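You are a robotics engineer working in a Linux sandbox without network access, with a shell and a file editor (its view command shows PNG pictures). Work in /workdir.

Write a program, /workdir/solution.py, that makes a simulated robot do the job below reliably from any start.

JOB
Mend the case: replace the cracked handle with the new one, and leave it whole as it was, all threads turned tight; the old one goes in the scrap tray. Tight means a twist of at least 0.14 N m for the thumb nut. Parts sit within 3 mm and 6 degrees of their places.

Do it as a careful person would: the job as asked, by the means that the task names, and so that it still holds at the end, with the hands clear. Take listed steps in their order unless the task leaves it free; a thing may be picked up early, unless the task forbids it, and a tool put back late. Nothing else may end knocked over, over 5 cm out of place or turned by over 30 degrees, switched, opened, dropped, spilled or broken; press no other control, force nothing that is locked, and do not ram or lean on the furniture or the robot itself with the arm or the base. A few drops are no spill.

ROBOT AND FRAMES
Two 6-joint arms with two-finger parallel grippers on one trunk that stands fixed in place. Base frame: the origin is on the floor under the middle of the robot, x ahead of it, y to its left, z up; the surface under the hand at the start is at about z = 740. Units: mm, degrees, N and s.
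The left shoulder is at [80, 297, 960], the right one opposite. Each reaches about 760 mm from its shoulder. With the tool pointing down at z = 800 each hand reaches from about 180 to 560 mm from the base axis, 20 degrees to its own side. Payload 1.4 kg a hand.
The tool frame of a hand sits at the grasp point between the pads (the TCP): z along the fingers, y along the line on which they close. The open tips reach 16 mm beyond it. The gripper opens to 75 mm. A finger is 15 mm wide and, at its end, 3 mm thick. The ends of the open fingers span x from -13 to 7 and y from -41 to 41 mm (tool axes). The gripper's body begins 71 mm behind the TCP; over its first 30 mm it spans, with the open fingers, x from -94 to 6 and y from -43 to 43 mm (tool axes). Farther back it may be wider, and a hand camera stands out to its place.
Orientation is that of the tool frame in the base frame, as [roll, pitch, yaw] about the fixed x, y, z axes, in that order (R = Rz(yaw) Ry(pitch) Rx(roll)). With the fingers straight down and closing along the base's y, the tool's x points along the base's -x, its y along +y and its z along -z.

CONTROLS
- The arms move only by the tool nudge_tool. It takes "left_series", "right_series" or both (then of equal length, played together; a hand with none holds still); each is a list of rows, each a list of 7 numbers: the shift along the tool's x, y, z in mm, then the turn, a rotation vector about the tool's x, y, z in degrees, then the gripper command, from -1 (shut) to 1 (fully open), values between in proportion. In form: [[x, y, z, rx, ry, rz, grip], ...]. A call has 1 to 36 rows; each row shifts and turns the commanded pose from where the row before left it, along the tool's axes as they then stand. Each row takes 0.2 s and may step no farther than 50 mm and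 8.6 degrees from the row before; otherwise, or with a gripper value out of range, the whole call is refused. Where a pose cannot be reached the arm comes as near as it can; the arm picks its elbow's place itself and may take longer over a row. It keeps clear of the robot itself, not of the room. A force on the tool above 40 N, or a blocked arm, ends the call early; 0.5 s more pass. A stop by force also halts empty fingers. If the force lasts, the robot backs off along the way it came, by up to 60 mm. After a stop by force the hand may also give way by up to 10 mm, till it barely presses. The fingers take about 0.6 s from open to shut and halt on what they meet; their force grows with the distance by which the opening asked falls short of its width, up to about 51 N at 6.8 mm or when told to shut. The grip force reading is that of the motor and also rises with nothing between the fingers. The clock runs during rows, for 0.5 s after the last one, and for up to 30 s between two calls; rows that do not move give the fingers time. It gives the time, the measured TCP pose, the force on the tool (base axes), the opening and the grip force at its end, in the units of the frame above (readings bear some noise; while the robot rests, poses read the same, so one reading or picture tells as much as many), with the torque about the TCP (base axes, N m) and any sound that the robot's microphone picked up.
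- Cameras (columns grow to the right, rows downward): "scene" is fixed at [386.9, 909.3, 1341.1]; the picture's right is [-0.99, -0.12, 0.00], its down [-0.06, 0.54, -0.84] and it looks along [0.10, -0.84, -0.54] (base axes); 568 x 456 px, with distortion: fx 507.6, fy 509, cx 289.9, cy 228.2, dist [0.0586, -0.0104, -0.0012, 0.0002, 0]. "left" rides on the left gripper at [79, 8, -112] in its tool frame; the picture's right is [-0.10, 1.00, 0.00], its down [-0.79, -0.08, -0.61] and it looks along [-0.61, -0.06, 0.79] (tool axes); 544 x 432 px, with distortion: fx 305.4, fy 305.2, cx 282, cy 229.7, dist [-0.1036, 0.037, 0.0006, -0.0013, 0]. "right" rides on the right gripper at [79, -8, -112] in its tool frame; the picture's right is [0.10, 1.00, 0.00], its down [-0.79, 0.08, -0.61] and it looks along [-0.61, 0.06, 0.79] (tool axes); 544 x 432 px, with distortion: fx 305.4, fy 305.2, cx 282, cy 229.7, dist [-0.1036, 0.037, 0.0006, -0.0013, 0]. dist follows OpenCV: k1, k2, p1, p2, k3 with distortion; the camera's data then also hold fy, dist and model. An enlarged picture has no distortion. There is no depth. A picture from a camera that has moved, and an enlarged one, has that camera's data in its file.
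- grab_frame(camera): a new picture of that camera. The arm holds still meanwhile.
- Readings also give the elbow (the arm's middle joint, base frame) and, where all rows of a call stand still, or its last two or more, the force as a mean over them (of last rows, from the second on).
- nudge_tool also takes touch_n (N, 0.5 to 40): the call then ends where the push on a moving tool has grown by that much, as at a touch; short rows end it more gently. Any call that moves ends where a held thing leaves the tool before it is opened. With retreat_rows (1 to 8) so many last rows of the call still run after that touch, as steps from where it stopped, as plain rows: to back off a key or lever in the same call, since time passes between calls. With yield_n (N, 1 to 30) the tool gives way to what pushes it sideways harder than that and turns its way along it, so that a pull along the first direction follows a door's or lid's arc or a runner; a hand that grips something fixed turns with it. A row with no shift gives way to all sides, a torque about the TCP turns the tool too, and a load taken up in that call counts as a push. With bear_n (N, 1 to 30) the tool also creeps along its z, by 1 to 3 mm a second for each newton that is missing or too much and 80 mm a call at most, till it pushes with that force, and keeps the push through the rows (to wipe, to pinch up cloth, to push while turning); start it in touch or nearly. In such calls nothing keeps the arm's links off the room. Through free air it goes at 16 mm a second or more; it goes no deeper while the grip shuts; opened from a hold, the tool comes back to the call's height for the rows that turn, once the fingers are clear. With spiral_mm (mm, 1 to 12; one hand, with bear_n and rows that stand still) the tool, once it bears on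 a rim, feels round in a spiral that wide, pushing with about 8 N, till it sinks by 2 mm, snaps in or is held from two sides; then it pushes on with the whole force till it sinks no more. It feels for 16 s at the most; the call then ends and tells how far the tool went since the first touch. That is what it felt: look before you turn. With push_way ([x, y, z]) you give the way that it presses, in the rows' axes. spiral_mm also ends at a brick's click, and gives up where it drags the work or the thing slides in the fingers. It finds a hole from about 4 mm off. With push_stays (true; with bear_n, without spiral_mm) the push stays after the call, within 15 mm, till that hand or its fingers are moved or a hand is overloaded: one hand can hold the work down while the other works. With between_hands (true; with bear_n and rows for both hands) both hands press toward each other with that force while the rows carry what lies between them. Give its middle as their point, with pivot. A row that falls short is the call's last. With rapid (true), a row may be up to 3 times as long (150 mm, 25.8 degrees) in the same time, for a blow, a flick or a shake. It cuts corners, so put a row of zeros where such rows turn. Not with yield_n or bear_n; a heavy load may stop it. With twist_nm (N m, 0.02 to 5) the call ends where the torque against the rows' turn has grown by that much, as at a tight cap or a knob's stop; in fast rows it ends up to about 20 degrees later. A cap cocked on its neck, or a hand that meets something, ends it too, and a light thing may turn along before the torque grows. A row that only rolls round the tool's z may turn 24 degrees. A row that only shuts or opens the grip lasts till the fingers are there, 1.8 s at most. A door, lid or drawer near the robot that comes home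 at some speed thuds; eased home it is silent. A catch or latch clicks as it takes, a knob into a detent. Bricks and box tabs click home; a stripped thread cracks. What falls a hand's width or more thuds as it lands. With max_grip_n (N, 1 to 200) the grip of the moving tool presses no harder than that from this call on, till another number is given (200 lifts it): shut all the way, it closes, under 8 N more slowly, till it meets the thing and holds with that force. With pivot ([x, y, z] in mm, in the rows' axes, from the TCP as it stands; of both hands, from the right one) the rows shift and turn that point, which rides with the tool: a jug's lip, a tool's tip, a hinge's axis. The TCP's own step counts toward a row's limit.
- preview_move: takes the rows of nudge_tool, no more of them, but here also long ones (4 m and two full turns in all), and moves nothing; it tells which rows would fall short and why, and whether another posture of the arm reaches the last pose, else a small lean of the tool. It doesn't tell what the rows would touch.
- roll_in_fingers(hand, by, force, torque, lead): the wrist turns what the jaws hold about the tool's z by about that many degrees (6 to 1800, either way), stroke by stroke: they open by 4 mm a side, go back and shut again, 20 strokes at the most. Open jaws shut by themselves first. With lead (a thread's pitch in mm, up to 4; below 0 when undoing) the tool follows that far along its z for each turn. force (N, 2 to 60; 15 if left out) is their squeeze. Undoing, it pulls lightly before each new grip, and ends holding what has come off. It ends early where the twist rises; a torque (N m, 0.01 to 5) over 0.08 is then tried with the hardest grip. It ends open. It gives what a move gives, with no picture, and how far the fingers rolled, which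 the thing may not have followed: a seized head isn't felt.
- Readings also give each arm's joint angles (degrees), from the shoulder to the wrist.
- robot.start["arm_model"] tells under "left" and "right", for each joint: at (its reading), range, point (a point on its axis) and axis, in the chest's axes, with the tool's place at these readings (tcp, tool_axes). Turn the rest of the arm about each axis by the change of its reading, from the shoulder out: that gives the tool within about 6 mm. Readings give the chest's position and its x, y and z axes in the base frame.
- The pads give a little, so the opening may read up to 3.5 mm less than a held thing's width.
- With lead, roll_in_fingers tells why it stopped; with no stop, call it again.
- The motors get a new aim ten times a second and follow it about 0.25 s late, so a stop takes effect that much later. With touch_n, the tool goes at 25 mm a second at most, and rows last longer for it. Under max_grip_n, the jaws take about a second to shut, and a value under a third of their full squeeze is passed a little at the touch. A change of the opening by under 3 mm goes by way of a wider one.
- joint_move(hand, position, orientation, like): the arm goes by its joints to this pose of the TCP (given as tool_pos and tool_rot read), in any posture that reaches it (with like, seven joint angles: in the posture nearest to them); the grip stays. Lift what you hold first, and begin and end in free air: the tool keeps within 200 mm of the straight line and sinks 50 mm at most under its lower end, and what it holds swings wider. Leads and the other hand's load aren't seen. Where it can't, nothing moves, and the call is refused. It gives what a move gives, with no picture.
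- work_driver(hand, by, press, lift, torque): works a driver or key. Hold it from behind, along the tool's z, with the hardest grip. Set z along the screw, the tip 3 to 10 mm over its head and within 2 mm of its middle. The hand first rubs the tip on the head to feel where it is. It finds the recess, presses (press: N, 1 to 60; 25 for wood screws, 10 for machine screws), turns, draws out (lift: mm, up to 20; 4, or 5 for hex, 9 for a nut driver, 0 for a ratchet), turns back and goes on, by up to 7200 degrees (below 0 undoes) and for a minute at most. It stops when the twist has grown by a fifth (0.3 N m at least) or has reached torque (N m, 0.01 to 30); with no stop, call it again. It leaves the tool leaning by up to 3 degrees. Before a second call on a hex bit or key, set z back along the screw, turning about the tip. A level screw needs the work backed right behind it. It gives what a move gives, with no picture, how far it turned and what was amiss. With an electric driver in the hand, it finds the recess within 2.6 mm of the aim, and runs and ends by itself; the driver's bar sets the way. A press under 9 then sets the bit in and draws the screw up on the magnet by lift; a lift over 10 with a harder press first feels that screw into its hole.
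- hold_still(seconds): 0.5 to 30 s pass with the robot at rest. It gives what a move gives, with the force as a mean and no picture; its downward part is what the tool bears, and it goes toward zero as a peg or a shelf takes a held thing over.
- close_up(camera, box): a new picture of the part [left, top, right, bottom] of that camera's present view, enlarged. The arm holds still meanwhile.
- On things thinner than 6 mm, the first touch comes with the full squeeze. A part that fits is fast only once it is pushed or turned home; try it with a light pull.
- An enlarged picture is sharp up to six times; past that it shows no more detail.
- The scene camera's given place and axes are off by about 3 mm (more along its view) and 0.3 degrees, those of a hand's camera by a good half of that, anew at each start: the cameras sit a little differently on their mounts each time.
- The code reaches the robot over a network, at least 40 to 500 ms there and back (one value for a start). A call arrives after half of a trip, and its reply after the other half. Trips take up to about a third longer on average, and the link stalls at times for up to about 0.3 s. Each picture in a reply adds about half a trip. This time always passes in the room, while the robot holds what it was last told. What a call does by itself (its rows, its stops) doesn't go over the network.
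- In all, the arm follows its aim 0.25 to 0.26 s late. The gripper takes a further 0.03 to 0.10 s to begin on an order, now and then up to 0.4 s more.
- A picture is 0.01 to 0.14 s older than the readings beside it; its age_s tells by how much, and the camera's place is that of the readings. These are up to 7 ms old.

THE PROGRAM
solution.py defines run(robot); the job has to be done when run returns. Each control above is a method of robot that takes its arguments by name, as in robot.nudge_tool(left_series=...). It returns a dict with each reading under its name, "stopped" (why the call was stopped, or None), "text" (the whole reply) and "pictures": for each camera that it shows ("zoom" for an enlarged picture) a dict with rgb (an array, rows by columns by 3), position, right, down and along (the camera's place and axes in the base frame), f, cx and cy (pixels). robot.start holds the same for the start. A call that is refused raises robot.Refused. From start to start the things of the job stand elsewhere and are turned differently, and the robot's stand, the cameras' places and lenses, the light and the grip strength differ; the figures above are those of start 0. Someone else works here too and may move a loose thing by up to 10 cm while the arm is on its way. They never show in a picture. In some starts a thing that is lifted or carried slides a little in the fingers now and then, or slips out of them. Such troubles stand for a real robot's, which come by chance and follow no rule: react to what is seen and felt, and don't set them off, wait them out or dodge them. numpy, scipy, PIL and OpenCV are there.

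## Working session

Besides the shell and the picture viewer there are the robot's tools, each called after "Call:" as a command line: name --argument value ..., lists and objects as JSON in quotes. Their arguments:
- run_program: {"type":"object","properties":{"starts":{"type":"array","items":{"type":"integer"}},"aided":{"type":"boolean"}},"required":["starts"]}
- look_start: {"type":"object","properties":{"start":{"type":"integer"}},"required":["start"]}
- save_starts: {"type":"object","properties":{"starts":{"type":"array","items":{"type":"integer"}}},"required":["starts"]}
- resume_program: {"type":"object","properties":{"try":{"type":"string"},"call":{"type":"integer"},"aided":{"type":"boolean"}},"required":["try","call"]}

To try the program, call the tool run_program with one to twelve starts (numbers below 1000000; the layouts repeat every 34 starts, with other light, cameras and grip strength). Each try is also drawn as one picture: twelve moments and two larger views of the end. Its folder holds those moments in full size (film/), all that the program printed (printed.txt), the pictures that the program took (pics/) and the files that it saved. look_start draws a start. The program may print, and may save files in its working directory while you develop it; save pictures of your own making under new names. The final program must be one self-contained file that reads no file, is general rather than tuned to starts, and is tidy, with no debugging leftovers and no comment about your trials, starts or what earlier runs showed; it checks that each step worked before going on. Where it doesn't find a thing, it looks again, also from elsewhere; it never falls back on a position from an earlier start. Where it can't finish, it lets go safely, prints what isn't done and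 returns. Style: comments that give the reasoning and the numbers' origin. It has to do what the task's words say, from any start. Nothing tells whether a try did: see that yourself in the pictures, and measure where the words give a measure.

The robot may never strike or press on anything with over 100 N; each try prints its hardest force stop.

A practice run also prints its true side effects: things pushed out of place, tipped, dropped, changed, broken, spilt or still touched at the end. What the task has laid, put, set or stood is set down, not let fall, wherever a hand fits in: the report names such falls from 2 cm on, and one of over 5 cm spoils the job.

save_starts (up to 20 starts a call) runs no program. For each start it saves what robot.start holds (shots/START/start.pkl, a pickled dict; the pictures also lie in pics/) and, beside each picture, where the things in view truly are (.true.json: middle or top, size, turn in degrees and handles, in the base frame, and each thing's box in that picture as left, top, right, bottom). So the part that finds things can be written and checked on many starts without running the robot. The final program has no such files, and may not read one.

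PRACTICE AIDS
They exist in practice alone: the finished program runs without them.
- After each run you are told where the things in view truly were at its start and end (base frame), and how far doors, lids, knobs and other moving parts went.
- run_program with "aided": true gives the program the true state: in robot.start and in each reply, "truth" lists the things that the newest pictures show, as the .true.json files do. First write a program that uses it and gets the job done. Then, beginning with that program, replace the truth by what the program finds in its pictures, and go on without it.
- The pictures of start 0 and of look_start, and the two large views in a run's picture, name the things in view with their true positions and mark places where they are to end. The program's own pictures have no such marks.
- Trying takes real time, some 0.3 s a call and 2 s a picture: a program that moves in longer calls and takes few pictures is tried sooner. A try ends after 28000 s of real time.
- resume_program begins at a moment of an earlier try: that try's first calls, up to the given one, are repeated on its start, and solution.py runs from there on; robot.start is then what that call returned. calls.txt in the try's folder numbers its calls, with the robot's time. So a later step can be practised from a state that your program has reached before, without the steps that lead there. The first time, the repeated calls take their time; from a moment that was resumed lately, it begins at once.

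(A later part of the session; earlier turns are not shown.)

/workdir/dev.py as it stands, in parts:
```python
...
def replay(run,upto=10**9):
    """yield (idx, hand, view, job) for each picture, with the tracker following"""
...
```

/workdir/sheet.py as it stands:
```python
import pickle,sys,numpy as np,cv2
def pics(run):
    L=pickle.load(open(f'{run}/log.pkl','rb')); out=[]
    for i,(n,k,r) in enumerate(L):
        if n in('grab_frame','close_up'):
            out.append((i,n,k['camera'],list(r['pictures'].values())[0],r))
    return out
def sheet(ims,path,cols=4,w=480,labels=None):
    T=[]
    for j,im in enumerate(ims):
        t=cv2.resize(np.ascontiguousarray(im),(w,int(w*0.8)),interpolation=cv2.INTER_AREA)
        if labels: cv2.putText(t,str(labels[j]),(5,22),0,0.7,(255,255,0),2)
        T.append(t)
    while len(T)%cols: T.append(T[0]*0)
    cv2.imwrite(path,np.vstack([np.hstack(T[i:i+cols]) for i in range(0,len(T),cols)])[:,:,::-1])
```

```bash
cd /workdir && cat src/f_nut.py
```

```text
# ---------------------------------------------------------------- the thumb nuts

def nut_grip(yaw, tilt):
    """The tool's pose for holding a nut, seen from the middle of the nut's underside."""
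    # The nut's axis crosses the fingertips' edge (z 16) a little inside its lower corner
    # (x 7), and that corner stays 1.5 mm above the nut's underside.
    inset = 7 - tilt / 10
    return frame([0, 0, 1.5 + inset * np.sin(np.radians(tilt))], leaning(yaw, tilt)) @ frame([inset - 7, 0, -16])


class Nut:
    """The work on one thumb nut.

    Places are those of its underside, in the lid's frame.  A `turn` says how the hand
    faces within the span that it can swing through: from 0 to 1 is the way that undoes.
    """
    GAP = 34.0                                # 7 mm clear of the nut on either side
    STEP = 13.0                               # degrees a row; the arm keeps to the arc at this pace
    CLEAR = STUD_TOP + 14                     # carried so high, it clears the stud though the arm sags

    def __init__(self, bench, side):
        self.bench, self.side = bench, side
        self.name = "left thumb nut" if side > 0 else "right thumb nut"
        self.stud = np.array([0, side * STUD_Y, 0])
        self.place = self.on_stud(FOOT)
        self.hand = self.tilt = self.first_yaw = self.span = self.held = None

    def plan(self):
        """Choose the hand, the tilt and the span of yaw that give the longest strokes."""
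        bench, best = self.bench, (-np.inf,)
        for hand in (bench.left, bench.right):
            x, y = bench.on_case(*self.stud)[:2, 3] - hand.arm.points[0, :2]
            ahead = np.degrees(np.arctan2(y, x)) - heading(bench.tracker.case())
            for tilt in (10, 15, 20, 25, 30, 35):
                def reaches(yaw):
                    grip = nut_grip(yaw, tilt)
                    return hand.margin(*[bench.on_case(0, self.stud[1], z) @ grip for z in (FOOT, FOOT + 20)]) > 3

                back, on = (10 * len(list(takewhile(reaches, ahead + sense * np.arange(10, 101, 10)))) for sense in (-1, 1))
                merit = back + on - 2 * tilt + 25 * (hand.side == self.side) - 40 * (tilt > 30)
                if merit > best[0] and back + on >= 40:
                    best = merit, hand, tilt, ahead - back, back + on
        if len(best) == 1:
            raise Trouble(f"the {self.name} is out of reach")
        self.hand, self.tilt, self.first_yaw, self.span = best[1:]
        trace(">> plan", self.name, self.hand.name, best[2:])

    def tool(self, place, turn):
        return self.bench.on_case(*place) @ nut_grip(self.first_yaw + turn * self.span, self.tilt)

    def turn(self):
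        """How the hand faces now."""
        closing = (inv(self.bench.tracker.case()) @ self.hand.pose)[:3, 1]
        yaw = np.degrees(np.arctan2(-closing[0], closing[1]))
        return ((yaw - self.first_yaw + 90) % 360 - 90) / self.span

    def on_stud(self, height):
        return self.stud + [0, 0, height]

    def is_on_stud(self):
        return np.linalg.norm(self.place[:2] - self.stud[:2]) < 4

    def gripped(self):
        return 16 < self.hand.gap < 22        # 20 mm across, less what the pads give

    def note_hold(self, place):
        """The fingers are about to shut, or have shut, on the nut at `place`; they centre it."""
        self.held = apply(inv(self.hand.pose) @ self.bench.tracker.case(), place) * [1, 0, 1]

    def in_fingers(self):
        """Where the held nut is now."""
        return apply(inv(self.bench.tracker.case()) @ self.hand.pose, self.held)

    def see(self, place, across, up, least=16):
        """Where an upright nut stands that is expected within so many mm of `place`, or None."""
        case = self.bench.tracker.case()
        view = self.hand.zoom(apply(case, place + [0, 0, 7]), 22)
        camera = inv(case) @ view.pose

        def cameras(d):                       # mirrorings blur its size, and so its distance, by 1 %
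            return [frame((camera[:3, 3] - place - d[:3]) * (1 + d[3] / 100), camera[:3, :3])]

        d, _, found = fit([view], NUT, cameras, np.diag([across, across, up, 1]) ** 2.0, (40, 20, 10, 5), noise=1.5)
        trace("   nut", place + d[:3], d, len(found))
        return place + d[:3] if len(found) >= least else None      # of some 58 pieces of outline

    def hover(self, place):
        """Choose the hand and bring it, open, above a place; anew if the case has been moved."""
        bench = self.bench
        for _ in range(4):
            planned = bench.tracker.case()
            self.plan()
            bench.prepare(self.hand)
            self.hand.opening = self.GAP
            bench.go(self.hand, self.tool([place[0], place[1], 75], 0.5))
            if self.hand.look().seams < 2:
                bench.survey(self.hand)
            elif apart(planned, bench.tracker.case()) < 20:
                return
        raise Trouble(f"no clear view of the case above the {self.name}")

    def find(self, other):
        """Look over the lid for the nut, from one place after another, passing over the other nut."""
        for y in (self.place[1], self.stud[1] / 3, self.stud[1] * 1.2, -self.stud[1] / 2):
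            self.hover([self.place[0], y])
            for spot in brass_spots(self.hand.look(), self.bench.on_case(0, y, LID_TOP)):
                place = apply(inv(self.bench.tracker.case()), spot[:3, 3])
                # More of its outline is asked for here, to tell it from the case's brass corners.
                seen = self.see(place, 6, 6, least=28)
                if seen is not None and np.linalg.norm(seen[:2] - other.place[:2]) > 12:
                    self.place = seen
                    if not self.is_on_stud():
                        self.place[2] = FOOT if seen[2] > FOOT / 2 else LID_TOP
                    return
        raise Trouble(f"the {self.name} was not found again")

    def straddle(self, place, turn, across, up):
        """Bring the open fingers down round the nut expected at `place`; where it truly is."""
        for attempt in range(4):
            if attempt:
                self.hover(place)
            hand = self.hand
            hand.fly(self.tool(place + [0, 0, 22], turn))
            seen = self.see(place, across, up) if hand.look().seams else None
            if seen is not None:
                hand.land(self.tool(seen + [0, 0, 20], turn), mm=(2.5, 2.5, 4), tries=3)
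                hand.fly(self.tool(seen, turn), mm=8)
                if self.settle(seen, turn):
                    return seen
            elif attempt:
                raise Lost(f"the {self.name} is not where it should be")
        raise Trouble(f"the fingers did not get round the {self.name}")

    def settle(self, place, turn):
        """With the open fingers round the nut: look, and set them right; False if they stay off."""
        hand = self.hand
        self.bench.tracker.loosen(0.3, 0.1)   # turning a nut may drag the case a little
        if not hand.look().seams:
            return False
        target = self.tool(place, turn)
        hand.land(target, mm=(2.5, 2.5, 2), tries=4)
        miss = difference(hand.pose, target)
        # Too high, the tips slide off the knurls; too low, they meet the handle's foot.
        return np.linalg.norm(miss[:2]) < 4 and -2 - max(place[2] - FOOT, 0) < miss[2] < 3

    def arc(self, start, end, height, climb=0.0, step=STEP, then=(), **options):
        """Set the grip, then swing round the stud from one turn to another."""
        hand, count = self.hand, int(abs(end - start) * self.span / step) + 1
        poses = [self.tool(self.on_stud(height + climb * k), start + (end - start) * k)
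                 for k in np.arange(1, count + 1) / count]
        reads = [hand.to_read(T)[0] for T in (*poses, *then)]
        return hand.play([hand.row()] + hand.rows(reads, 30, step + 0.5), rapid=step > 8, **options)

    def regrip(self, turn, height):
        """Let go, swing back for the next stroke and set the fingers round the nut again; its height."""
        place, self.hand.opening = self.on_stud(height), self.GAP
        over_foot = max(height + 1.5, FOOT + 6.5)         # the tips must not catch on the handle's foot
        down = [self.tool(place + [0, 0, 1], turn)]
        if self.arc(self.turn(), turn, over_foot, then=down) and self.settle(place, turn):
            return height
        self.hand.shift([0, 0, 20])
        return self.find_on_stud(turn, height)

    def find_on_stud(self, turn, height):
        return float(np.clip(self.straddle(self.on_stud(height), turn, 1, 3)[2], FOOT, STUD_TOP))

    def comes_off(self):
        """Pull lightly (some 7 N) on the held nut and see whether it follows."""
        hand = self.hand
        hand.look(touching=True)
        start, aim = self.in_fingers()[2], hand.aim
        for pull in (14, 6):
            hand.shift([0, 0, pull], mm=7)
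            hand.look(touching=True)
            rise = self.in_fingers()[2] - start
            trace(">> pull", pull, rise, hand.gap)
            if not 2.5 < rise < 6:            # an engaged nut gives under 2 mm
                break
        if rise > 4.5 and self.gripped():
            return True
        hand.play(hand.rows([aim], 7, 4))
        return False

    def undo(self):
        """Turn the nut off its stud; it ends in the fingers."""
        self.hover(self.stud)
        height = self.find_on_stud(0, self.place[2])
        for _ in range(int(12 * 360 / self.span)):
            hand, climb = self.hand, self.span / 360
            self.place = self.on_stud(height)
            self.note_hold(self.place)
            hand.opening = 0
            turned = self.arc(0, 1, height, climb, max_grip_n=200) and self.gripped()
            trace(">> undo", height, turned, hand.gap, truth(self.bench))
            if turned:
                height = min(height + climb, STUD_TOP)
                if height > STUD_TOP - 0.8 and self.comes_off():
                    return
                height = self.regrip(0, height)
            else:
                self.let_go()
                height = self.find_on_stud(0, height)
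        raise Trouble(f"the {self.name} does not come off")

    def measure_held(self):
        """See how the nut sits in the fingers."""
        hand = self.hand
        if not self.gripped():
            raise Lost(f"the {self.name} slipped out of the fingers")
        hand.look()
        seen = self.see(self.in_fingers(), 1.5, 2)
        if seen is not None:
            self.held = apply(inv(hand.pose) @ self.bench.tracker.case(), seen)
        trace(">> nut held", self.held, self.in_fingers(), truth(self.bench))

    def carrying(self, place, turn):
        """The tool's pose that has the held nut at `place`."""
        R = self.tool(place, turn)[:3, :3]
        return frame(self.bench.on_case(*place)[:3, 3] - R @ self.held, R)

    def swing(self, place, start, end):
        """Poses that turn the held nut, at one place, from one turn to another."""
        return [self.carrying(place, turn) for turn in np.linspace(start, end, int(abs(end - start) * self.span / 7.5) + 2)[1:]]

    def carry(self, place, turn):
        """Lift the held nut clear of the stud, and take it above a place."""
        hand, above, start = self.hand, [place[0], place[1], self.CLEAR], self.turn()
        for _ in range(4):
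            lack = self.CLEAR - self.in_fingers()[2]
            if lack < 2:
                break
            hand.shift([0, 0, lack + 1], mm=7)
        hand.glide(self.carrying(above, start), *self.swing(above, start, turn))

    def set_aside(self):
        """Stand the held nut on the lid, between the handle's foot and the front seam."""
        hand, spot = self.hand, self.stud + [-42, 0, LID_TOP]
        self.carry(spot, 0.5)
        self.measure_held()
        hand.fly(self.carrying(spot + [0, 0, 7], 0.5), mm=8)
        hand.land(self.carrying(spot + [0, 0, 5], 0.5), mm=(3, 3, 2), tries=3)
        hand.shift([0, 0, LID_TOP - 5 - self.in_fingers()[2]], mm=4)
        hand.shift([0, 0, 3])
        self.let_go()
        hand.look()
        self.place = self.see(spot, 4, 0.5)
        trace(">> parked", self.place, truth(self.bench))
        if self.place is None:
            raise Lost(f"the {self.name} does not stand where it was put")

    def pick_up(self):
        self.hover(self.place)
        for _ in range(3):
            place = self.straddle(self.place, 0.5, 3, 0.5)
            self.hand.grip(0, max_grip_n=200)
            if self.gripped():
                return self.note_hold(place)
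            self.let_go()
        raise Trouble(f"the fingers did not get hold of the {self.name}")

    def start_thread(self):
        """Set the held nut on its stud and turn it on by a stroke."""
        hand = self.hand
        # Its place in the fingers is least sure along the camera's view, the tool's x.
        for aside in (0, 0, 1.5, -1.5, 3, -3, 0):
            self.carry(self.stud, 1)
            self.measure_held()
            self.held = self.held + [aside, 0, 0]
            hand.land(self.carrying(self.on_stud(STUD_TOP + 4), 1), mm=(0.9, 0.9, 2))
            trace(">> over", self.in_fingers(), truth(self.bench))
            # 6 mm of command past the stud's end press with about 3 N.
            hand.shift([0, 0, STUD_TOP - 6 - self.in_fingers()[2]], mm=4)
            hand.glide(*self.swing(self.on_stud(STUD_TOP), 1, 0), twist_nm=0.15)
            hand.shift([0, 0, 6])
            if not self.comes_off() and self.gripped():
                return
        raise Trouble(f"the {self.name} does not take its thread")

    def screw_down(self, height):
        """Turn the started nut down stroke by stroke, and then tight; False if it stays up on the stud."""
        for _ in range(int(14 * 360 / self.span)):
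            height = self.regrip(1, height)
            self.place, self.hand.opening = self.on_stud(height), 0
            # These quick strokes stop late, so the grip is one that slips at about 0.3 N m.
            done = self.arc(1, 0, height, -self.span / 360, twist_nm=0.2, max_grip_n=33)
            trace(">> screw", height, done, self.turn(), self.hand.gap, truth(self.bench))
            if not self.gripped():
                continue
            height = max(height - (1 - self.turn()) * self.span / 360, FOOT)
            if done and height > FOOT:
                continue
            height = self.regrip(0.8, height)
            seen = self.see(self.on_stud(height), 0.7, 2)
            counted, height = height, height if seen is None else max(seen[2], FOOT)
            self.place = self.on_stud(height)
            if height > STUD_TOP - 1.5 and (counted == FOOT or not done):
                return False                  # it spins on the stud's end, or sits there cocked
            if height < FOOT + 1.5 and self.tighten(0.8) is not None:
                return True
        raise Trouble(f"the {self.name} did not get tight")

    def tighten(self, turn):
        """Turn slowly till the twist is 0.3 N m, twice what counts as tight; by how many degrees, or None."""
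        hand, start = self.hand, self.turn()
        hand.grip(0, max_grip_n=200)
        self.arc(turn, turn - 45 / self.span, FOOT, step=1.5, twist_nm=0.3)
        # The proof: a twist of 0.2 N m no longer moves it.
        rest = self.turn()
        self.arc(rest, rest - 15 / self.span, FOOT, step=1.5, twist_nm=0.2)
        tight = self.gripped() and "torque" in hand.stopped and (rest - self.turn()) * self.span < 5
        trace(">> tighten", tight, (start - rest) * self.span, (rest - self.turn()) * self.span, hand.gap, truth(self.bench))
        return (start - rest) * self.span if tight else None

    def let_go(self):
        self.hand.grip(self.GAP)
        self.hand.shift([0, 0, 26])

    def take_off(self):
        if self.is_on_stud():
            self.undo()
        elif self.place[2] > LID_TOP + 3:     # it stands on the handle's foot
            self.pick_up()
        else:
            return
        self.set_aside()

    def put_on(self):
        """Screw the nut onto its stud and tight; False if it had to come off again."""
        if self.is_on_stud():
            self.hover(self.stud)
            height = self.find_on_stud(1, self.place[2])
        else:
            self.pick_up()
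            self.start_thread()
            height = STUD_TOP - self.span / 360
        tight = self.screw_down(height)
        self.let_go()
        if not tight:
            self.take_off()
        return tight

    def stayed_tight(self):
        """Try the nut again, and tighten it if it gives."""
        self.hover(self.stud)
        height = self.find_on_stud(0.8, FOOT)
        given = self.tighten(0.8)
        if given is None and not self.screw_down(height):
            raise Trouble(f"the {self.name} has come loose")
        self.let_go()
        return given is not None and given < 12
```

```bash
cd /workdir && cat src/g_handle.py src/h_run.py src/z_dev.py; cat dev.py; cat mk.sh tr.sh ed.py
```

```text
# ---------------------------------------------------------------- the handles

def bar_grip(flip, pitch, roll):
    """The tool's pose on the middle of a handle's bar, in the handle's frame."""
    return frame([0, 0, BAR_Z], yawed(flip) @ rot([roll, 0, 0]) @ leaning(0, pitch)) @ frame([4, 0, -2])


class Handle:
    """The carrying of one handle, upright, from where it stands to where it belongs."""
    GAP = 34.0
    CARRY_Z = LID_Z + 26                      # its feet then clear the studs and the nuts on the lid
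    # The sides of the fingers at that gap, of the gripper's body and of the camera, in the tool's
    # frame: from x to x, half the width, z.  Pictures show the fingers 24 mm thick at their roots.
    HULL = np.array([(x, s * y, z) for first, last, y, z in (
        (7, -13, 21, 16), (7, -28, 23, -14), (7, -50, 32, -32), (7, -70, 42, -50), (6, -94, 43, -71),
        (6, -94, 43, -101), (100, 60, 30, -92)) for x in np.linspace(first, last, 5) for s in (1, -1)])
    GRIPS = sorted((np.hypot(pitch - 5, 1.3 * roll), flip, pitch, roll)
                   for flip in (0, 180) for pitch in range(-25, 46, 5) for roll in range(-35, 36, 5))

    def __init__(self, bench, name, finder):
        self.bench, self.name, self.finder = bench, name, finder
        self.place = None                     # where it was last known to be; None is on the studs
        self.hand = self.grip = None
        self.turn = frame()

    def find(self):
        """Look for the handle on the table near its last place, and on the lid if it may lie there."""
        bench, last = self.bench, self.stands()
        x, y, _ = apply(inv(bench.tracker.case()), last[:3, 3])
        hand = bench.left if y > -60 else bench.right
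        over_lid = abs(x) < WALL_X + 40 and abs(y) < WALL_Y + 40
        for level, looks in [(LID_Z + LID_TOP, 2), (TABLE_Z, 6)][not over_lid:]:
            self.place = bench.seek(hand, self.finder, frame([*last[:2, 3], level]), looks)
            if self.place is not None:
                return
        raise Trouble(f"the {self.name} was not found")

    def stands(self):
        return self.seat() if self.place is None else self.place

    def clear(self, tool):
        """Whether the gripper keeps 6 mm off the table, the tray's rim and the case with its nuts."""
        points = apply(tool, self.HULL)
        x, y, z = apply(inv(self.bench.tracker.case()), points).T
        in_case = (np.abs(x) < WALL_X + 14) & (np.abs(y) < WALL_Y + 8) & (z < np.where(np.abs(y) < 120, 20, 6))
        return not in_case.any() and points[self.HULL[:, 2] < 0, 2].min() > TABLE_Z + TRAY_FLOOR + 10

    def route(self, start, goal):
        """The handle's poses on its way: up, across while it turns, and down."""
        first, last = (raised(T, self.CARRY_Z - T[2, 3]) for T in (start, goal))
        d = difference(last, first)
        return [start] + [displaced(first, d * k) for k in (0, 0.25, 0.5, 0.75, 1)] + [goal]

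    def plan(self, start, goal, margin, steepest=np.inf):
        """Choose the hand and the most upright grip that reach all the way with this margin, if any does."""
        for _, flip, pitch, roll in takewhile(lambda grip: grip[0] <= steepest, self.GRIPS):
            grip = bar_grip(flip, pitch, roll)
            for hand in (self.bench.left, self.bench.right):
                if not self.clear(start @ grip) or hand.margin(start @ grip) < margin:
                    continue
                for turn in (frame(), frame(R=yawed(180))):
                    route = [T @ grip for T in self.route(start, goal @ turn)]
                    if self.clear(route[-1]) and all(hand.margin(T) > margin for T in route[::-1]):
                        self.hand, self.grip, self.turn = hand, grip, turn
                        trace(">> plan", self.name, hand.name, flip, pitch, roll)
                        return True
        return False

    def gripped(self):
        return 9 < self.hand.gap < 24

    def check_grip(self):
        self.place = self.pose()
        if not self.gripped():
            self.hand.grip(self.GAP)
            raise Lost(f"the {self.name} slipped out of the fingers")

    def look_again(self):
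        view = self.hand.look()
        if self.place is not None:
            place, share = refit_on_table(view, HANDLE, self.place, 6)
            trace(">> refit", place[:3, 3], heading(place), share)
            if share < 0.3:
                raise Lost(f"the {self.name} is no longer where it was seen")
            self.place = place
        return self.stands()

    def pick_up(self, goal, margin):
        """Take the handle by its bar, with a grip that will also do at the goal."""
        bench = self.bench
        for _ in range(4):
            planned = self.stands()
            if not (self.plan(planned, goal, margin) or self.plan(planned, goal, 1)):
                raise Trouble(f"no hand can carry the {self.name} to its place")
            hand = self.hand
            bench.prepare(hand)
            hand.opening = self.GAP
            bench.go(hand, raised(planned @ self.grip, max(60, LID_Z + 45 - planned[2, 3])))
            for height in (45, 0):
                start = self.look_again()
                if apart(start, planned) > 25:
                    break
                hand.fly(raised(start @ self.grip, height), mm=20)
                hand.land(raised(start @ self.grip, height), mm=(2.5, 2.5, 2 + height), tries=4)
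            else:
                hand.grip(0, max_grip_n=200)
                trace(">> took", hand.gap, truth(bench, "handle"))
                if self.gripped():
                    self.place, self.grip = start, inv(start) @ hand.pose
                    return
                hand.grip(self.GAP)
        raise Lost(f"the fingers did not get hold of the {self.name}")

    def pose(self):
        return self.hand.pose @ inv(self.grip)

    def measure_held(self, watcher=None, touching=False):
        """See how the handle hangs in the fingers, also through the other hand's camera."""
        self.check_grip()
        hand = self.hand
        views = [hand.look(touching)] + ([watcher.look()] if watcher else [])
        bar, expected = frame([0, 0, BAR_Z]), self.pose()

        def handle(d):
            return expected @ bar @ frame(d[:3], rot(d[3:6])) @ inv(bar)

        def cameras(d):
            # Looking along the lid, the carrying hand may not see where it is in that direction.
            own = shifted(views[0].pose, expected[:3, 0] * d[6])
            return [inv(handle(d)) @ pose for pose in [own] + [view.pose for view in views[1:]]]

        d, after, found = fit(views, HANDLE, cameras, np.diag([4, 2, 2, 4, 3, 2, 3 if watcher else 0.01]) ** 2.0,
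                              (20, 10, 4, 3), noise=0.6)
        trace(">> held", d, np.sqrt(np.diag(after)), len(found), [v.seams for v in views], truth(self.bench, "handle"))
        self.grip = inv(handle(d)) @ hand.pose
        for n, (v, c) in enumerate(zip(views, cameras(d))): keep(v, HANDLE, c)
        return len(found)

    def watch(self):
        """Bring the other hand to where its camera sees both studs from the front."""
        bench, watcher = self.bench, self.bench.other(self.hand)
        watcher.opening = OPEN
        facing = bench.tracker.case() @ frame(R=yawed(-35 * watcher.side))
        watcher.travel(watcher.within_reach(facing @ frame([-175, 0, 175], leaning(0, 30))))
        return watcher

    def holes(self):
        """Where the two holes' lower rims are, from the feet of their studs."""
        holes = apply(inv(self.bench.tracker.case()) @ self.pose(), [[STUD_Y, 0, 0], [-STUD_Y, 0, 0]])
        return holes - [[0, STUD_Y * np.sign(y), 0] for y in holes[:, 1]]

    def carry(self, goal):
        hand, route = self.hand, self.route(self.place, goal @ self.turn)
        hand.move(route[1] @ self.grip, mm=12)
        for _ in range(3):
            lack = self.CARRY_Z - self.pose()[2, 3]
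            if lack > 3:
                hand.shift([0, 0, lack])
        trace(">> lifted", hand.gap, truth(self.bench, "handle"))
        self.check_grip()
        hand.glide(*[T @ self.grip for T in route[2:-1]], mm=25, degrees=6)
        hand.retrim()
        trace(">> carried", hand.gap, truth(self.bench, "handle"))
        self.check_grip()

    def let_go(self):
        self.hand.shift([0, 0, 3])
        self.hand.grip(self.GAP)
        self.hand.shift([0, 0, 40], mm=15)

    def locate_tray(self):
        bench = self.bench
        tray = bench.seek(bench.right, find_tray, bench.on_case(-50, -245, TABLE_Z - LID_Z))
        if tray is None:
            raise Trouble("the scrap tray was not found")
        return tray

    @staticmethod
    def lies_in(tray, place):
        """Whether both ends of a handle are inside the tray's rim."""
        ends = apply(inv(tray) @ place, [[108, 0, 0], [-108, 0, 0]])
        return (np.abs(ends[:, :2]) < [135, 52]).all()

    def scrap(self):
        """Carry the handle to the tray and stand it there."""
        bench, tray = self.bench, self.locate_tray()
        if self.lies_in(tray, self.stands()):
            return
        self.pick_up(raised(tray, TRAY_FLOOR), 5)
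        self.carry(raised(tray, TRAY_FLOOR))
        hand = self.hand
        seen, share = refit_on_table(hand.look(), TRAY, tray, 8)
        trace(">> tray again", seen[:3, 3] - tray[:3, 3], share)
        if share > 0.2:
            tray = seen
        else:
            tray = self.locate_tray()
            self.turn = max((frame(), frame(R=yawed(180))), key=lambda turn: hand.margin(tray @ turn @ self.grip))
            bench.go(hand, raised(tray @ self.turn @ self.grip, 160))
        goal = raised(tray, TRAY_FLOOR) @ self.turn
        hand.fly(raised(goal, 40) @ self.grip, mm=20)
        hand.land(raised(goal, 40) @ self.grip, mm=(4, 4, 10))
        self.check_grip()
        hand.fly(raised(goal, 6) @ self.grip, mm=15)
        hand.lower(35)
        trace(">> down", self.pose()[:3, 3], truth(self.bench, "handle"))
        self.check_grip()
        self.let_go()
        hand.fly(raised(hand.pose, 60))
        place, share = refit_on_table(hand.look(), CRACKED_HANDLE, goal, 8)
        trace(">> in tray", (inv(goal) @ place)[:3, 3], share, truth(self.bench, "handle"))
        self.place = goal
        if share < 0.25 or not self.lies_in(tray, place):
            raise Lost(f"the {self.name} is not seen in the tray")

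    def draw_away(self):
        """Move a handle that stands on the table close to the case out to 90 mm from its wall."""
        case = self.bench.tracker.case()
        place = apply(inv(case), self.place[:3, 3])
        gaps = np.abs(place[:2]) - [WALL_X, WALL_Y]
        side = gaps.argmax()
        if 0 < gaps[side] < 75:
            way = case[:3, side] * np.sign(place[side]) * (90 - gaps[side])
            self.pick_up(shifted(self.place, way), 5)
            self.hand.shift([0, 0, 18])
            self.hand.shift(way)
            self.hand.lower(35)
            self.check_grip()
            self.let_go()
            self.find()

    def fit(self):
        """Carry the handle onto the studs, and see that it lies there."""
        margin = 14                           # a well bent arm moves more finely
        if not self.plan(self.place, self.seat(), margin, steepest=23):
            self.draw_away()                  # close to the case, the grips that would do have no room
        self.pick_up(self.seat(), margin)
        self.carry(self.seat())
        watcher = self.put_on_studs()
        self.let_go()
        place, share = refit_on_table(watcher.look(), HANDLE, self.seat(), 3)
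        trace(">> seated", difference(place, self.seat()), share, truth(self.bench, "handle"))
        self.place = self.seat()
        if share < 0.4 or apart(place, self.seat()) > 3:
            raise Lost(f"the {self.name} is not seen on the studs")

    def seat(self):
        return self.bench.tracker.case() @ frame(R=yawed(90))

    def put_on_studs(self):
        """Lower the handle's holes over both studs, which they take from about 1.5 mm off."""
        hand, watcher = self.hand, self.watch()

        def tool(height):
            return raised(self.seat() @ self.turn, height) @ self.grip

        for _ in range(5):
            self.measure_held(watcher)
            hand.glide(tool(STUD_TOP + 5), mm=6)
            self.measure_held(watcher)
            hand.land(tool(STUD_TOP + 3), mm=(0.8, 0.8, 2))
            trace(">> above", self.holes().ravel(), truth(self.bench, "handle"))
            pressed = 6                       # mm of command beyond the studs' ends; about 0.5 N each
            hand.shift([0, 0, STUD_TOP - pressed - self.holes()[:, 2].mean()], mm=3)
            for _ in range(8):
                self.measure_held(watcher, touching=True)
                heights, aside = self.holes()[:, 2], np.linalg.norm(self.holes()[:, :2], axis=1).max()
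                trace(">> pressed", pressed, self.holes().ravel(), truth(self.bench, "handle"))
                if aside > 3.5 and heights.min() < STUD_TOP - 3:
                    break                     # it has gone down beside a stud
                if heights.max() < 3:
                    return watcher
                # While it rests on the studs' ends, slide it toward its place; once there, press on.
                miss = difference(tool(0), hand.pose) * [1, 1, 0, 0, 0, 1]
                if aside < 2 or heights.max() < STUD_TOP - 3:
                    miss[2] = -np.clip(32 - pressed, 0, 7)
                    pressed -= miss[2]
                hand.play(hand.rows([displaced(hand.aim, miss)], 2, 1))
            hand.shift([0, 0, pressed + 6], mm=5)
        raise Trouble(f"the {self.name} does not go over the studs")


# ---------------------------------------------------------------- the job

def persist(step, look_for_it):
    """Do a step; where its thing goes astray, find that again and start the step anew."""
    for _ in range(5):
        try:
            if step() is not False:
                return
        except Lost as lost:
            print(f"{lost}; looking for it.")
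            trace("== LOST", lost)
            look_for_it()
    raise Trouble("five attempts failed")


def check_nuts(nuts):
    """Drawing one foot down may ease the other, so the nuts are tried in turn till one has not given."""
    for nut in nuts * 3:
        if nut.stayed_tight():
            return
    raise Trouble("the thumb nuts keep coming loose")


def run(robot):
    bench = Bench(robot)
    left, right = Nut(bench, 1), Nut(bench, -1)
    old, new = Handle(bench, "cracked handle", find_old_handle), Handle(bench, "new handle", find_new_handle)

    def fit_new_handle():
        new.place = bench.on_case(-30, 240, TABLE_Z - LID_Z)      # the search begins beside the case
        new.find()
        persist(new.fit, new.find)

    steps = [
        ("find the case", lambda: bench.survey(bench.left)),
        ("take off the left thumb nut", lambda: persist(left.take_off, lambda: left.find(right))),
        ("take off the right thumb nut", lambda: persist(right.take_off, lambda: right.find(left))),
        ("put the cracked handle in the scrap tray", lambda: persist(old.scrap, old.find)),
        ("set the new handle on the studs", fit_new_handle),
        ("screw on the left thumb nut", lambda: persist(left.put_on, lambda: left.find(right))),
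        ("screw on the right thumb nut", lambda: persist(right.put_on, lambda: right.find(left))),
        ("check that both thumb nuts are tight", lambda: check_nuts([left, right])),
    ]
    try:
        while steps:
            steps[0][1]()
            mark(bench, str(len(steps)), left, right, old, new)
            steps.pop(0)
        print("The case is mended.")
    except (Trouble, robot.Refused) as trouble:
        print(f"Stopped: {trouble}. Not done: {'; '.join(name for name, _ in steps)}.")
    try:
        bench.withdraw()
    except robot.Refused as refusal:
        print(f"The hands could not be taken away: {refusal}")

# ---------------- development logging ----------------
import pickle
np.set_printoptions(suppress=True, precision=2, linewidth=200)
LOG = []
_OUT = open('trace.txt', 'w')
def trace(*a): print(*a, file=_OUT, flush=True)
_STD = ('clock', 'left_', 'right_', 'chest', 'left joints', 'right joints')
class Spy:
    def __init__(s, robot):
        s.robot = robot; s.start = robot.start; s.Refused = robot.Refused; s.last = dict(robot.start); s.h = 'left'
        LOG.append(('start', {}, robot.start))
    def __getattr__(s, name):
        def f(**k):
            try: r = getattr(s.robot, name)(**k)
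            except s.robot.Refused as e:
                trace(name, 'REFUSED', e); raise
            s.last.update(r); L = dict(s.last)
            if 'pictures' in L: L['pictures'] = {a: {c: d for c, d in b.items() if c != 'rgb' or name in ('close_up', 'grab_frame')} for a, b in L['pictures'].items()}
            LOG.append((name, k, L))
            extra = [l for l in r['text'].split('\n') if not l.startswith(_STD)]
            if name not in ('grab_frame', 'close_up'):
                h = s.h = k.get('hand') or ('left' if 'left_series' in k else 'right' if 'right_series' in k else s.h)
                trace(f'#{len(LOG)-1}', name[:6], h[0], {a: b for a, b in k.items() if 'series' not in a and a != 'hand'} or '', 't', L['clock'], L[h + '_tool_pos'], L[h + '_tool_rot'], 'F', L[h + '_ft_force'], 'M', L[h + '_moment'][2], 'gap', L[h + '_finger_gap'], L[h + '_finger_force'], r['stopped'] or '', extra or '')
            else: trace(f'#{len(LOG)-1} pic', k['camera'][0])
            return r
        return f
_run = run
def run(robot):
    try: _run(Spy(robot))
    finally:
        pickle.dump(LOG, open("log.pkl", "wb"))
def truth(b, *names):
    names = names or ('nut',)
    return [(t['name'][:2], t['centre'], t['yaw'], t['tilt']) for t in b.readings.get('truth', []) if any(n in t['name'] for n in names) and 'centre' in t]
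def _plain(o): return {k: (('hand', v.name) if isinstance(v, Hand) else v) for k, v in vars(o).items() if isinstance(v, (Hand, np.ndarray, np.generic, dict, list, tuple, float, int, str, bool, type(None))) and k not in ('arms', 'readings', 'part', 'left', 'right')}
def mark(b, name, *more):
    trace('== mark', name, 'call', len(LOG) - 1)
    pickle.dump([_plain(o) for o in (b, b.tracker, b.left, b.right) + more], open(f'state_{name}.pkl', 'wb'))
def restore(b, run, name, *more):
    for o, d in zip((b, b.tracker, b.left, b.right) + more, pickle.load(open(f'/workdir/runs/{run}/state_{name}.pkl', 'rb'))):
        vars(o).update({k: getattr(b, v[1]) if isinstance(v, tuple) and v[:1] == ('hand',) else v for k, v in d.items()})
def resume(robot, run):
    now = robot.start; robot.start = pickle.load(open(f'/workdir/runs/{run}/log.pkl', 'rb'))[0][2]
    b = Bench(robot); b.readings.update(now); b.left.refresh(); b.right.refresh(); return b
def keep(v, model, cam):
    im = cv2.resize((255 * (v.rgb / 255) ** .7).astype(np.uint8), None, fx=2, fy=2, interpolation=cv2.INTER_CUBIC)
    for p in (v.project(model.outline(cam[:3, 3], 2)[0], cam) + .5) * 2 - .5:
        if np.abs(p).max() < 5000: cv2.circle(im, tuple(int(round(c * 16)) for c in p), 20, (0, 255, 255), -1, cv2.LINE_AA, 4)
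    keep.n = getattr(keep, 'n', 0) + 1
    cv2.imwrite(f'k{len(LOG)-1:03d}_{keep.n}.jpg', im[:, :, ::-1])
from sheet import *
import time,json
from scipy.optimize import least_squares
TR=[]
def trace(*a): TR.append(a)
for f in ('a_base','b_view','c_hand','d_hand','e_job','f_nut','g_handle'): exec(open(f'/workdir/src/{f}.py').read())
np.set_printoptions(suppress=True,precision=2,linewidth=200)
def readpose(r,h): return frame(r[h+'_tool_pos'],Rotation.from_euler('xyz',r[h+'_tool_rot'],degrees=True).as_matrix())
class Fake:
    def __init__(s,st): s.start=st
def replay(run,upto=10**9):
    """yield (idx, hand, view, job) for each picture, with the tracker following"""
    L=pickle.load(open(run+'/log.pkl','rb')); j=Bench(Fake(L[0][2])); cal=set()
    for i,(n,k,r) in enumerate(L[:upto]):
        if i==0: continue
        j.readings.update(r)
        if n!='close_up': j.left.refresh(); j.right.refresh()
        if n=='close_up' and k['camera']!='scene':
            h=getattr(j,k['camera']); j.call=lambda *a,**kk: r
            if k['box']==[150,130,410,338] and not h.calibrated: h.calibrated=h.calibrate(); continue
            if k['box']==[0,0,544,432]:
                v=h.look(search=not h.ready); h.ready=h.ready or v.seams==2
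            else: v=h.picture(); v.seams=None
            yield i,h,v,j
def draw(v,model,cam,col=(255,0,0),im=None,g=0.6,up=1):
    if im is None: im=cv2.resize((255*(v.rgb/255)**g).astype(np.uint8),None,fx=up,fy=up,interpolation=cv2.INTER_CUBIC)
    for p in (v.project(model.outline(cam[:3,3],2)[0],cam)+.5)*up-.5:
        if np.abs(p).max()<5000: cv2.circle(im,tuple(int(round(c*16)) for c in p),20,col,-1,cv2.LINE_AA,4)
    return im
cd /workdir; cat src/a_base.py src/b_view.py src/c_hand.py src/d_hand.py src/e_job.py src/f_nut.py src/g_handle.py src/h_run.py $1 src/z_dev.py > solution.py; python -c "compile(open('solution.py').read(),'s','exec')"
# usage: tr.sh run from-pattern nlines
sed -E "s/np.(int|float)64//g; s/ nudge_//; s/  +/ /g" runs/$1/trace.txt | awk -v p="$2" '$0~p{f=1} f' | grep -v ' pic ' | head -${3:-50} | cut -c1-${4:-210}
def sub(f,a,b):
    f='/workdir/src/'+f+'.py'; s=open(f).read(); assert s.count(a)==1,(f,a,s.count(a)); open(f,'w').write(s.replace(a,b))
```

```bash
cd /workdir && ls runs | tail -30 && cat runs/019_start116/trace.txt | cut -c1-200 | head -40; cat > t30.py <<'E'
from dev import *
ims=[]
for i,h,v,j in replay('runs/019_start116'):
    ims.append((255*(v.rgb/255)**.7).astype(np.uint8))
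    print(i,v.rgb.shape,v.f)
cv2.imwrite('v/a.png',np.vstack([np.hstack(ims[:2]),np.hstack(ims[2:4])])[:,:,::-1])
E
python t30.py
```

```text
016_start36
016_start48
017_start35
017_start37
017_start41
017_start46
018_start37
018_start40
018_start44
018_start46
018_start48
018_start49
018_start58
018_start61
018_start62
018_start63
018_start67
018_start68
019_start1000
019_start104
019_start116
019_start141
019_start205
019_start333
019_start71
019_start74
019_start78
019_start83
019_start96
019_start97
#1 nudge_ r  t 2.0 [258.4, -299.7, 1000.7] [-179.8, -0.5, 180.0] F [2.9, 0.5, 1.8] M -0.05 gap 75.0 0.0  
#2 nudge_ l  t 5.5 [334.4, 69.3, 1050.7] [-179.9, 19.9, 179.9] F [-3.1, 3.7, -3.2] M -0.1 gap 75.1 0.0  
#3 pic l
#4 pic l
   seams NONE []
#5 nudge_ l  t 7.7 [351.7, 29.0, 1020.9] [179.8, 15.5, 179.8] F [-4.2, 6.4, -4.8] M 0.0 gap 75.1 0.1  
#6 pic l
   seams NONE []
#7 nudge_ l  t 10.3 [348.8, 199.7, 1049.0] [179.5, 19.7, -179.9] F [2.2, -2.3, 3.7] M 0.03 gap 75.1 0.1  
#8 pic l
   seams NONE []
#9 nudge_ l  t 13.1 [270.9, 50.6, 1031.2] [-179.5, 10.5, 179.8] F [2.7, -2.3, 1.6] M -0.05 gap 75.1 0.0  
#10 pic l
   seams NONE []
#11 nudge_ l  t 15.9 [258.9, 300.6, 999.0] [179.6, -0.4, -179.8] F [1.8, -0.6, 0.5] M 0.05 gap 75.1 0.1  
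4 (435, 544, 3) 283.4
6 (435, 544, 3) 283.4
8 (435, 544, 3) 283.4
10 (435, 544, 3) 283.4
```

View /workdir/v/a.png

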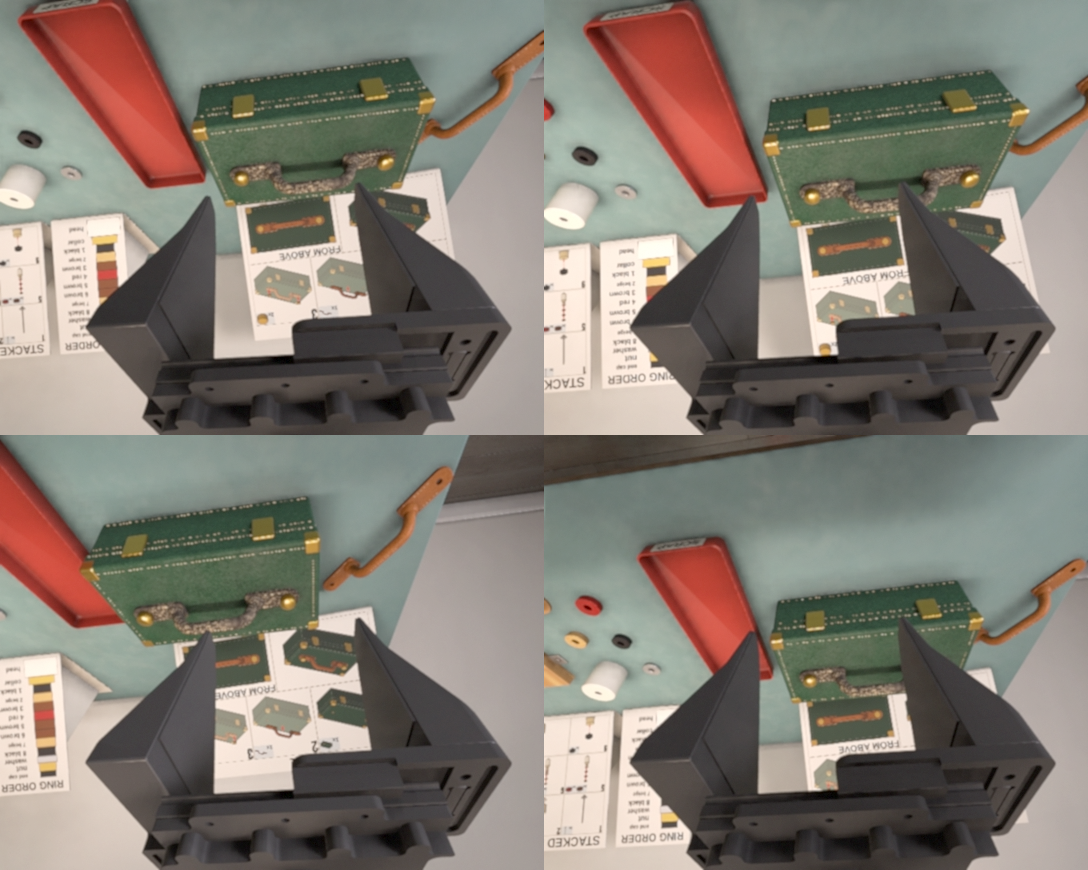

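```bash
cd /workdir && ls runs | wc -l; du -sh runs; cat > t31.py <<'E'
from dev import *
import glob,os
out=[]
for run in sorted(glob.glob('runs/01[3-9]_*')):
    if not os.path.exists(run+'/log.pkl'): continue
    L=pickle.load(open(run+'/log.pkl','rb'))
    if 'arm_model' not in L[0][2]: continue
    seen=set()
    for i,(n,k,r) in enumerate(L):
        if n=='close_up' and k['box']==[0,0,544,432] and k['camera'] not in seen:
            seen.add(k['camera'])
            rgb=r['pictures']['zoom']['rgb'].astype(float)
            s=L[0][2]['pictures'][k['camera']]['rgb'].astype(float)
            body=np.median(rgb[345:385,200:380].reshape(-1,3),0) ; b0=s[345:385,200:380].reshape(-1,3).mean(0)
            body=rgb[345:385,200:380].reshape(-1,3).mean(0)
            m=cv2.medianBlur(rgb.astype(np.uint8),9).astype(float)
            mask=(m[...,1]>1.15*m[...,0])&(m[...,1]>1.15*m[...,2])&(m[...,1]<110)
            le=np.median(m[mask],0) if mask.sum()>100 else np.ones(3)
            print(run[5:],k['camera'][0],i,'body',body.round(),(body/body[1])[[0,2]],(b0/b0[1])[[0,2]],'leather',le,(le/le[1])[[0,2]],'norm',(le/le[1]/body*body[1])[[0,2]],mask.sum())
            out.append((run,k['camera'],i))
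E
python t31.py
```

```text
69
5.4G	runsTraceback (most recent call last):
  File "/workdir/t31.py", line 13, in <module>
    s=L[0][2]['pictures'][k['camera']]['rgb'].astype(float)
      ~~~~~~~~~~~~~~~~~~~^^^^^^^^^^^^^
KeyError: 'left'
```

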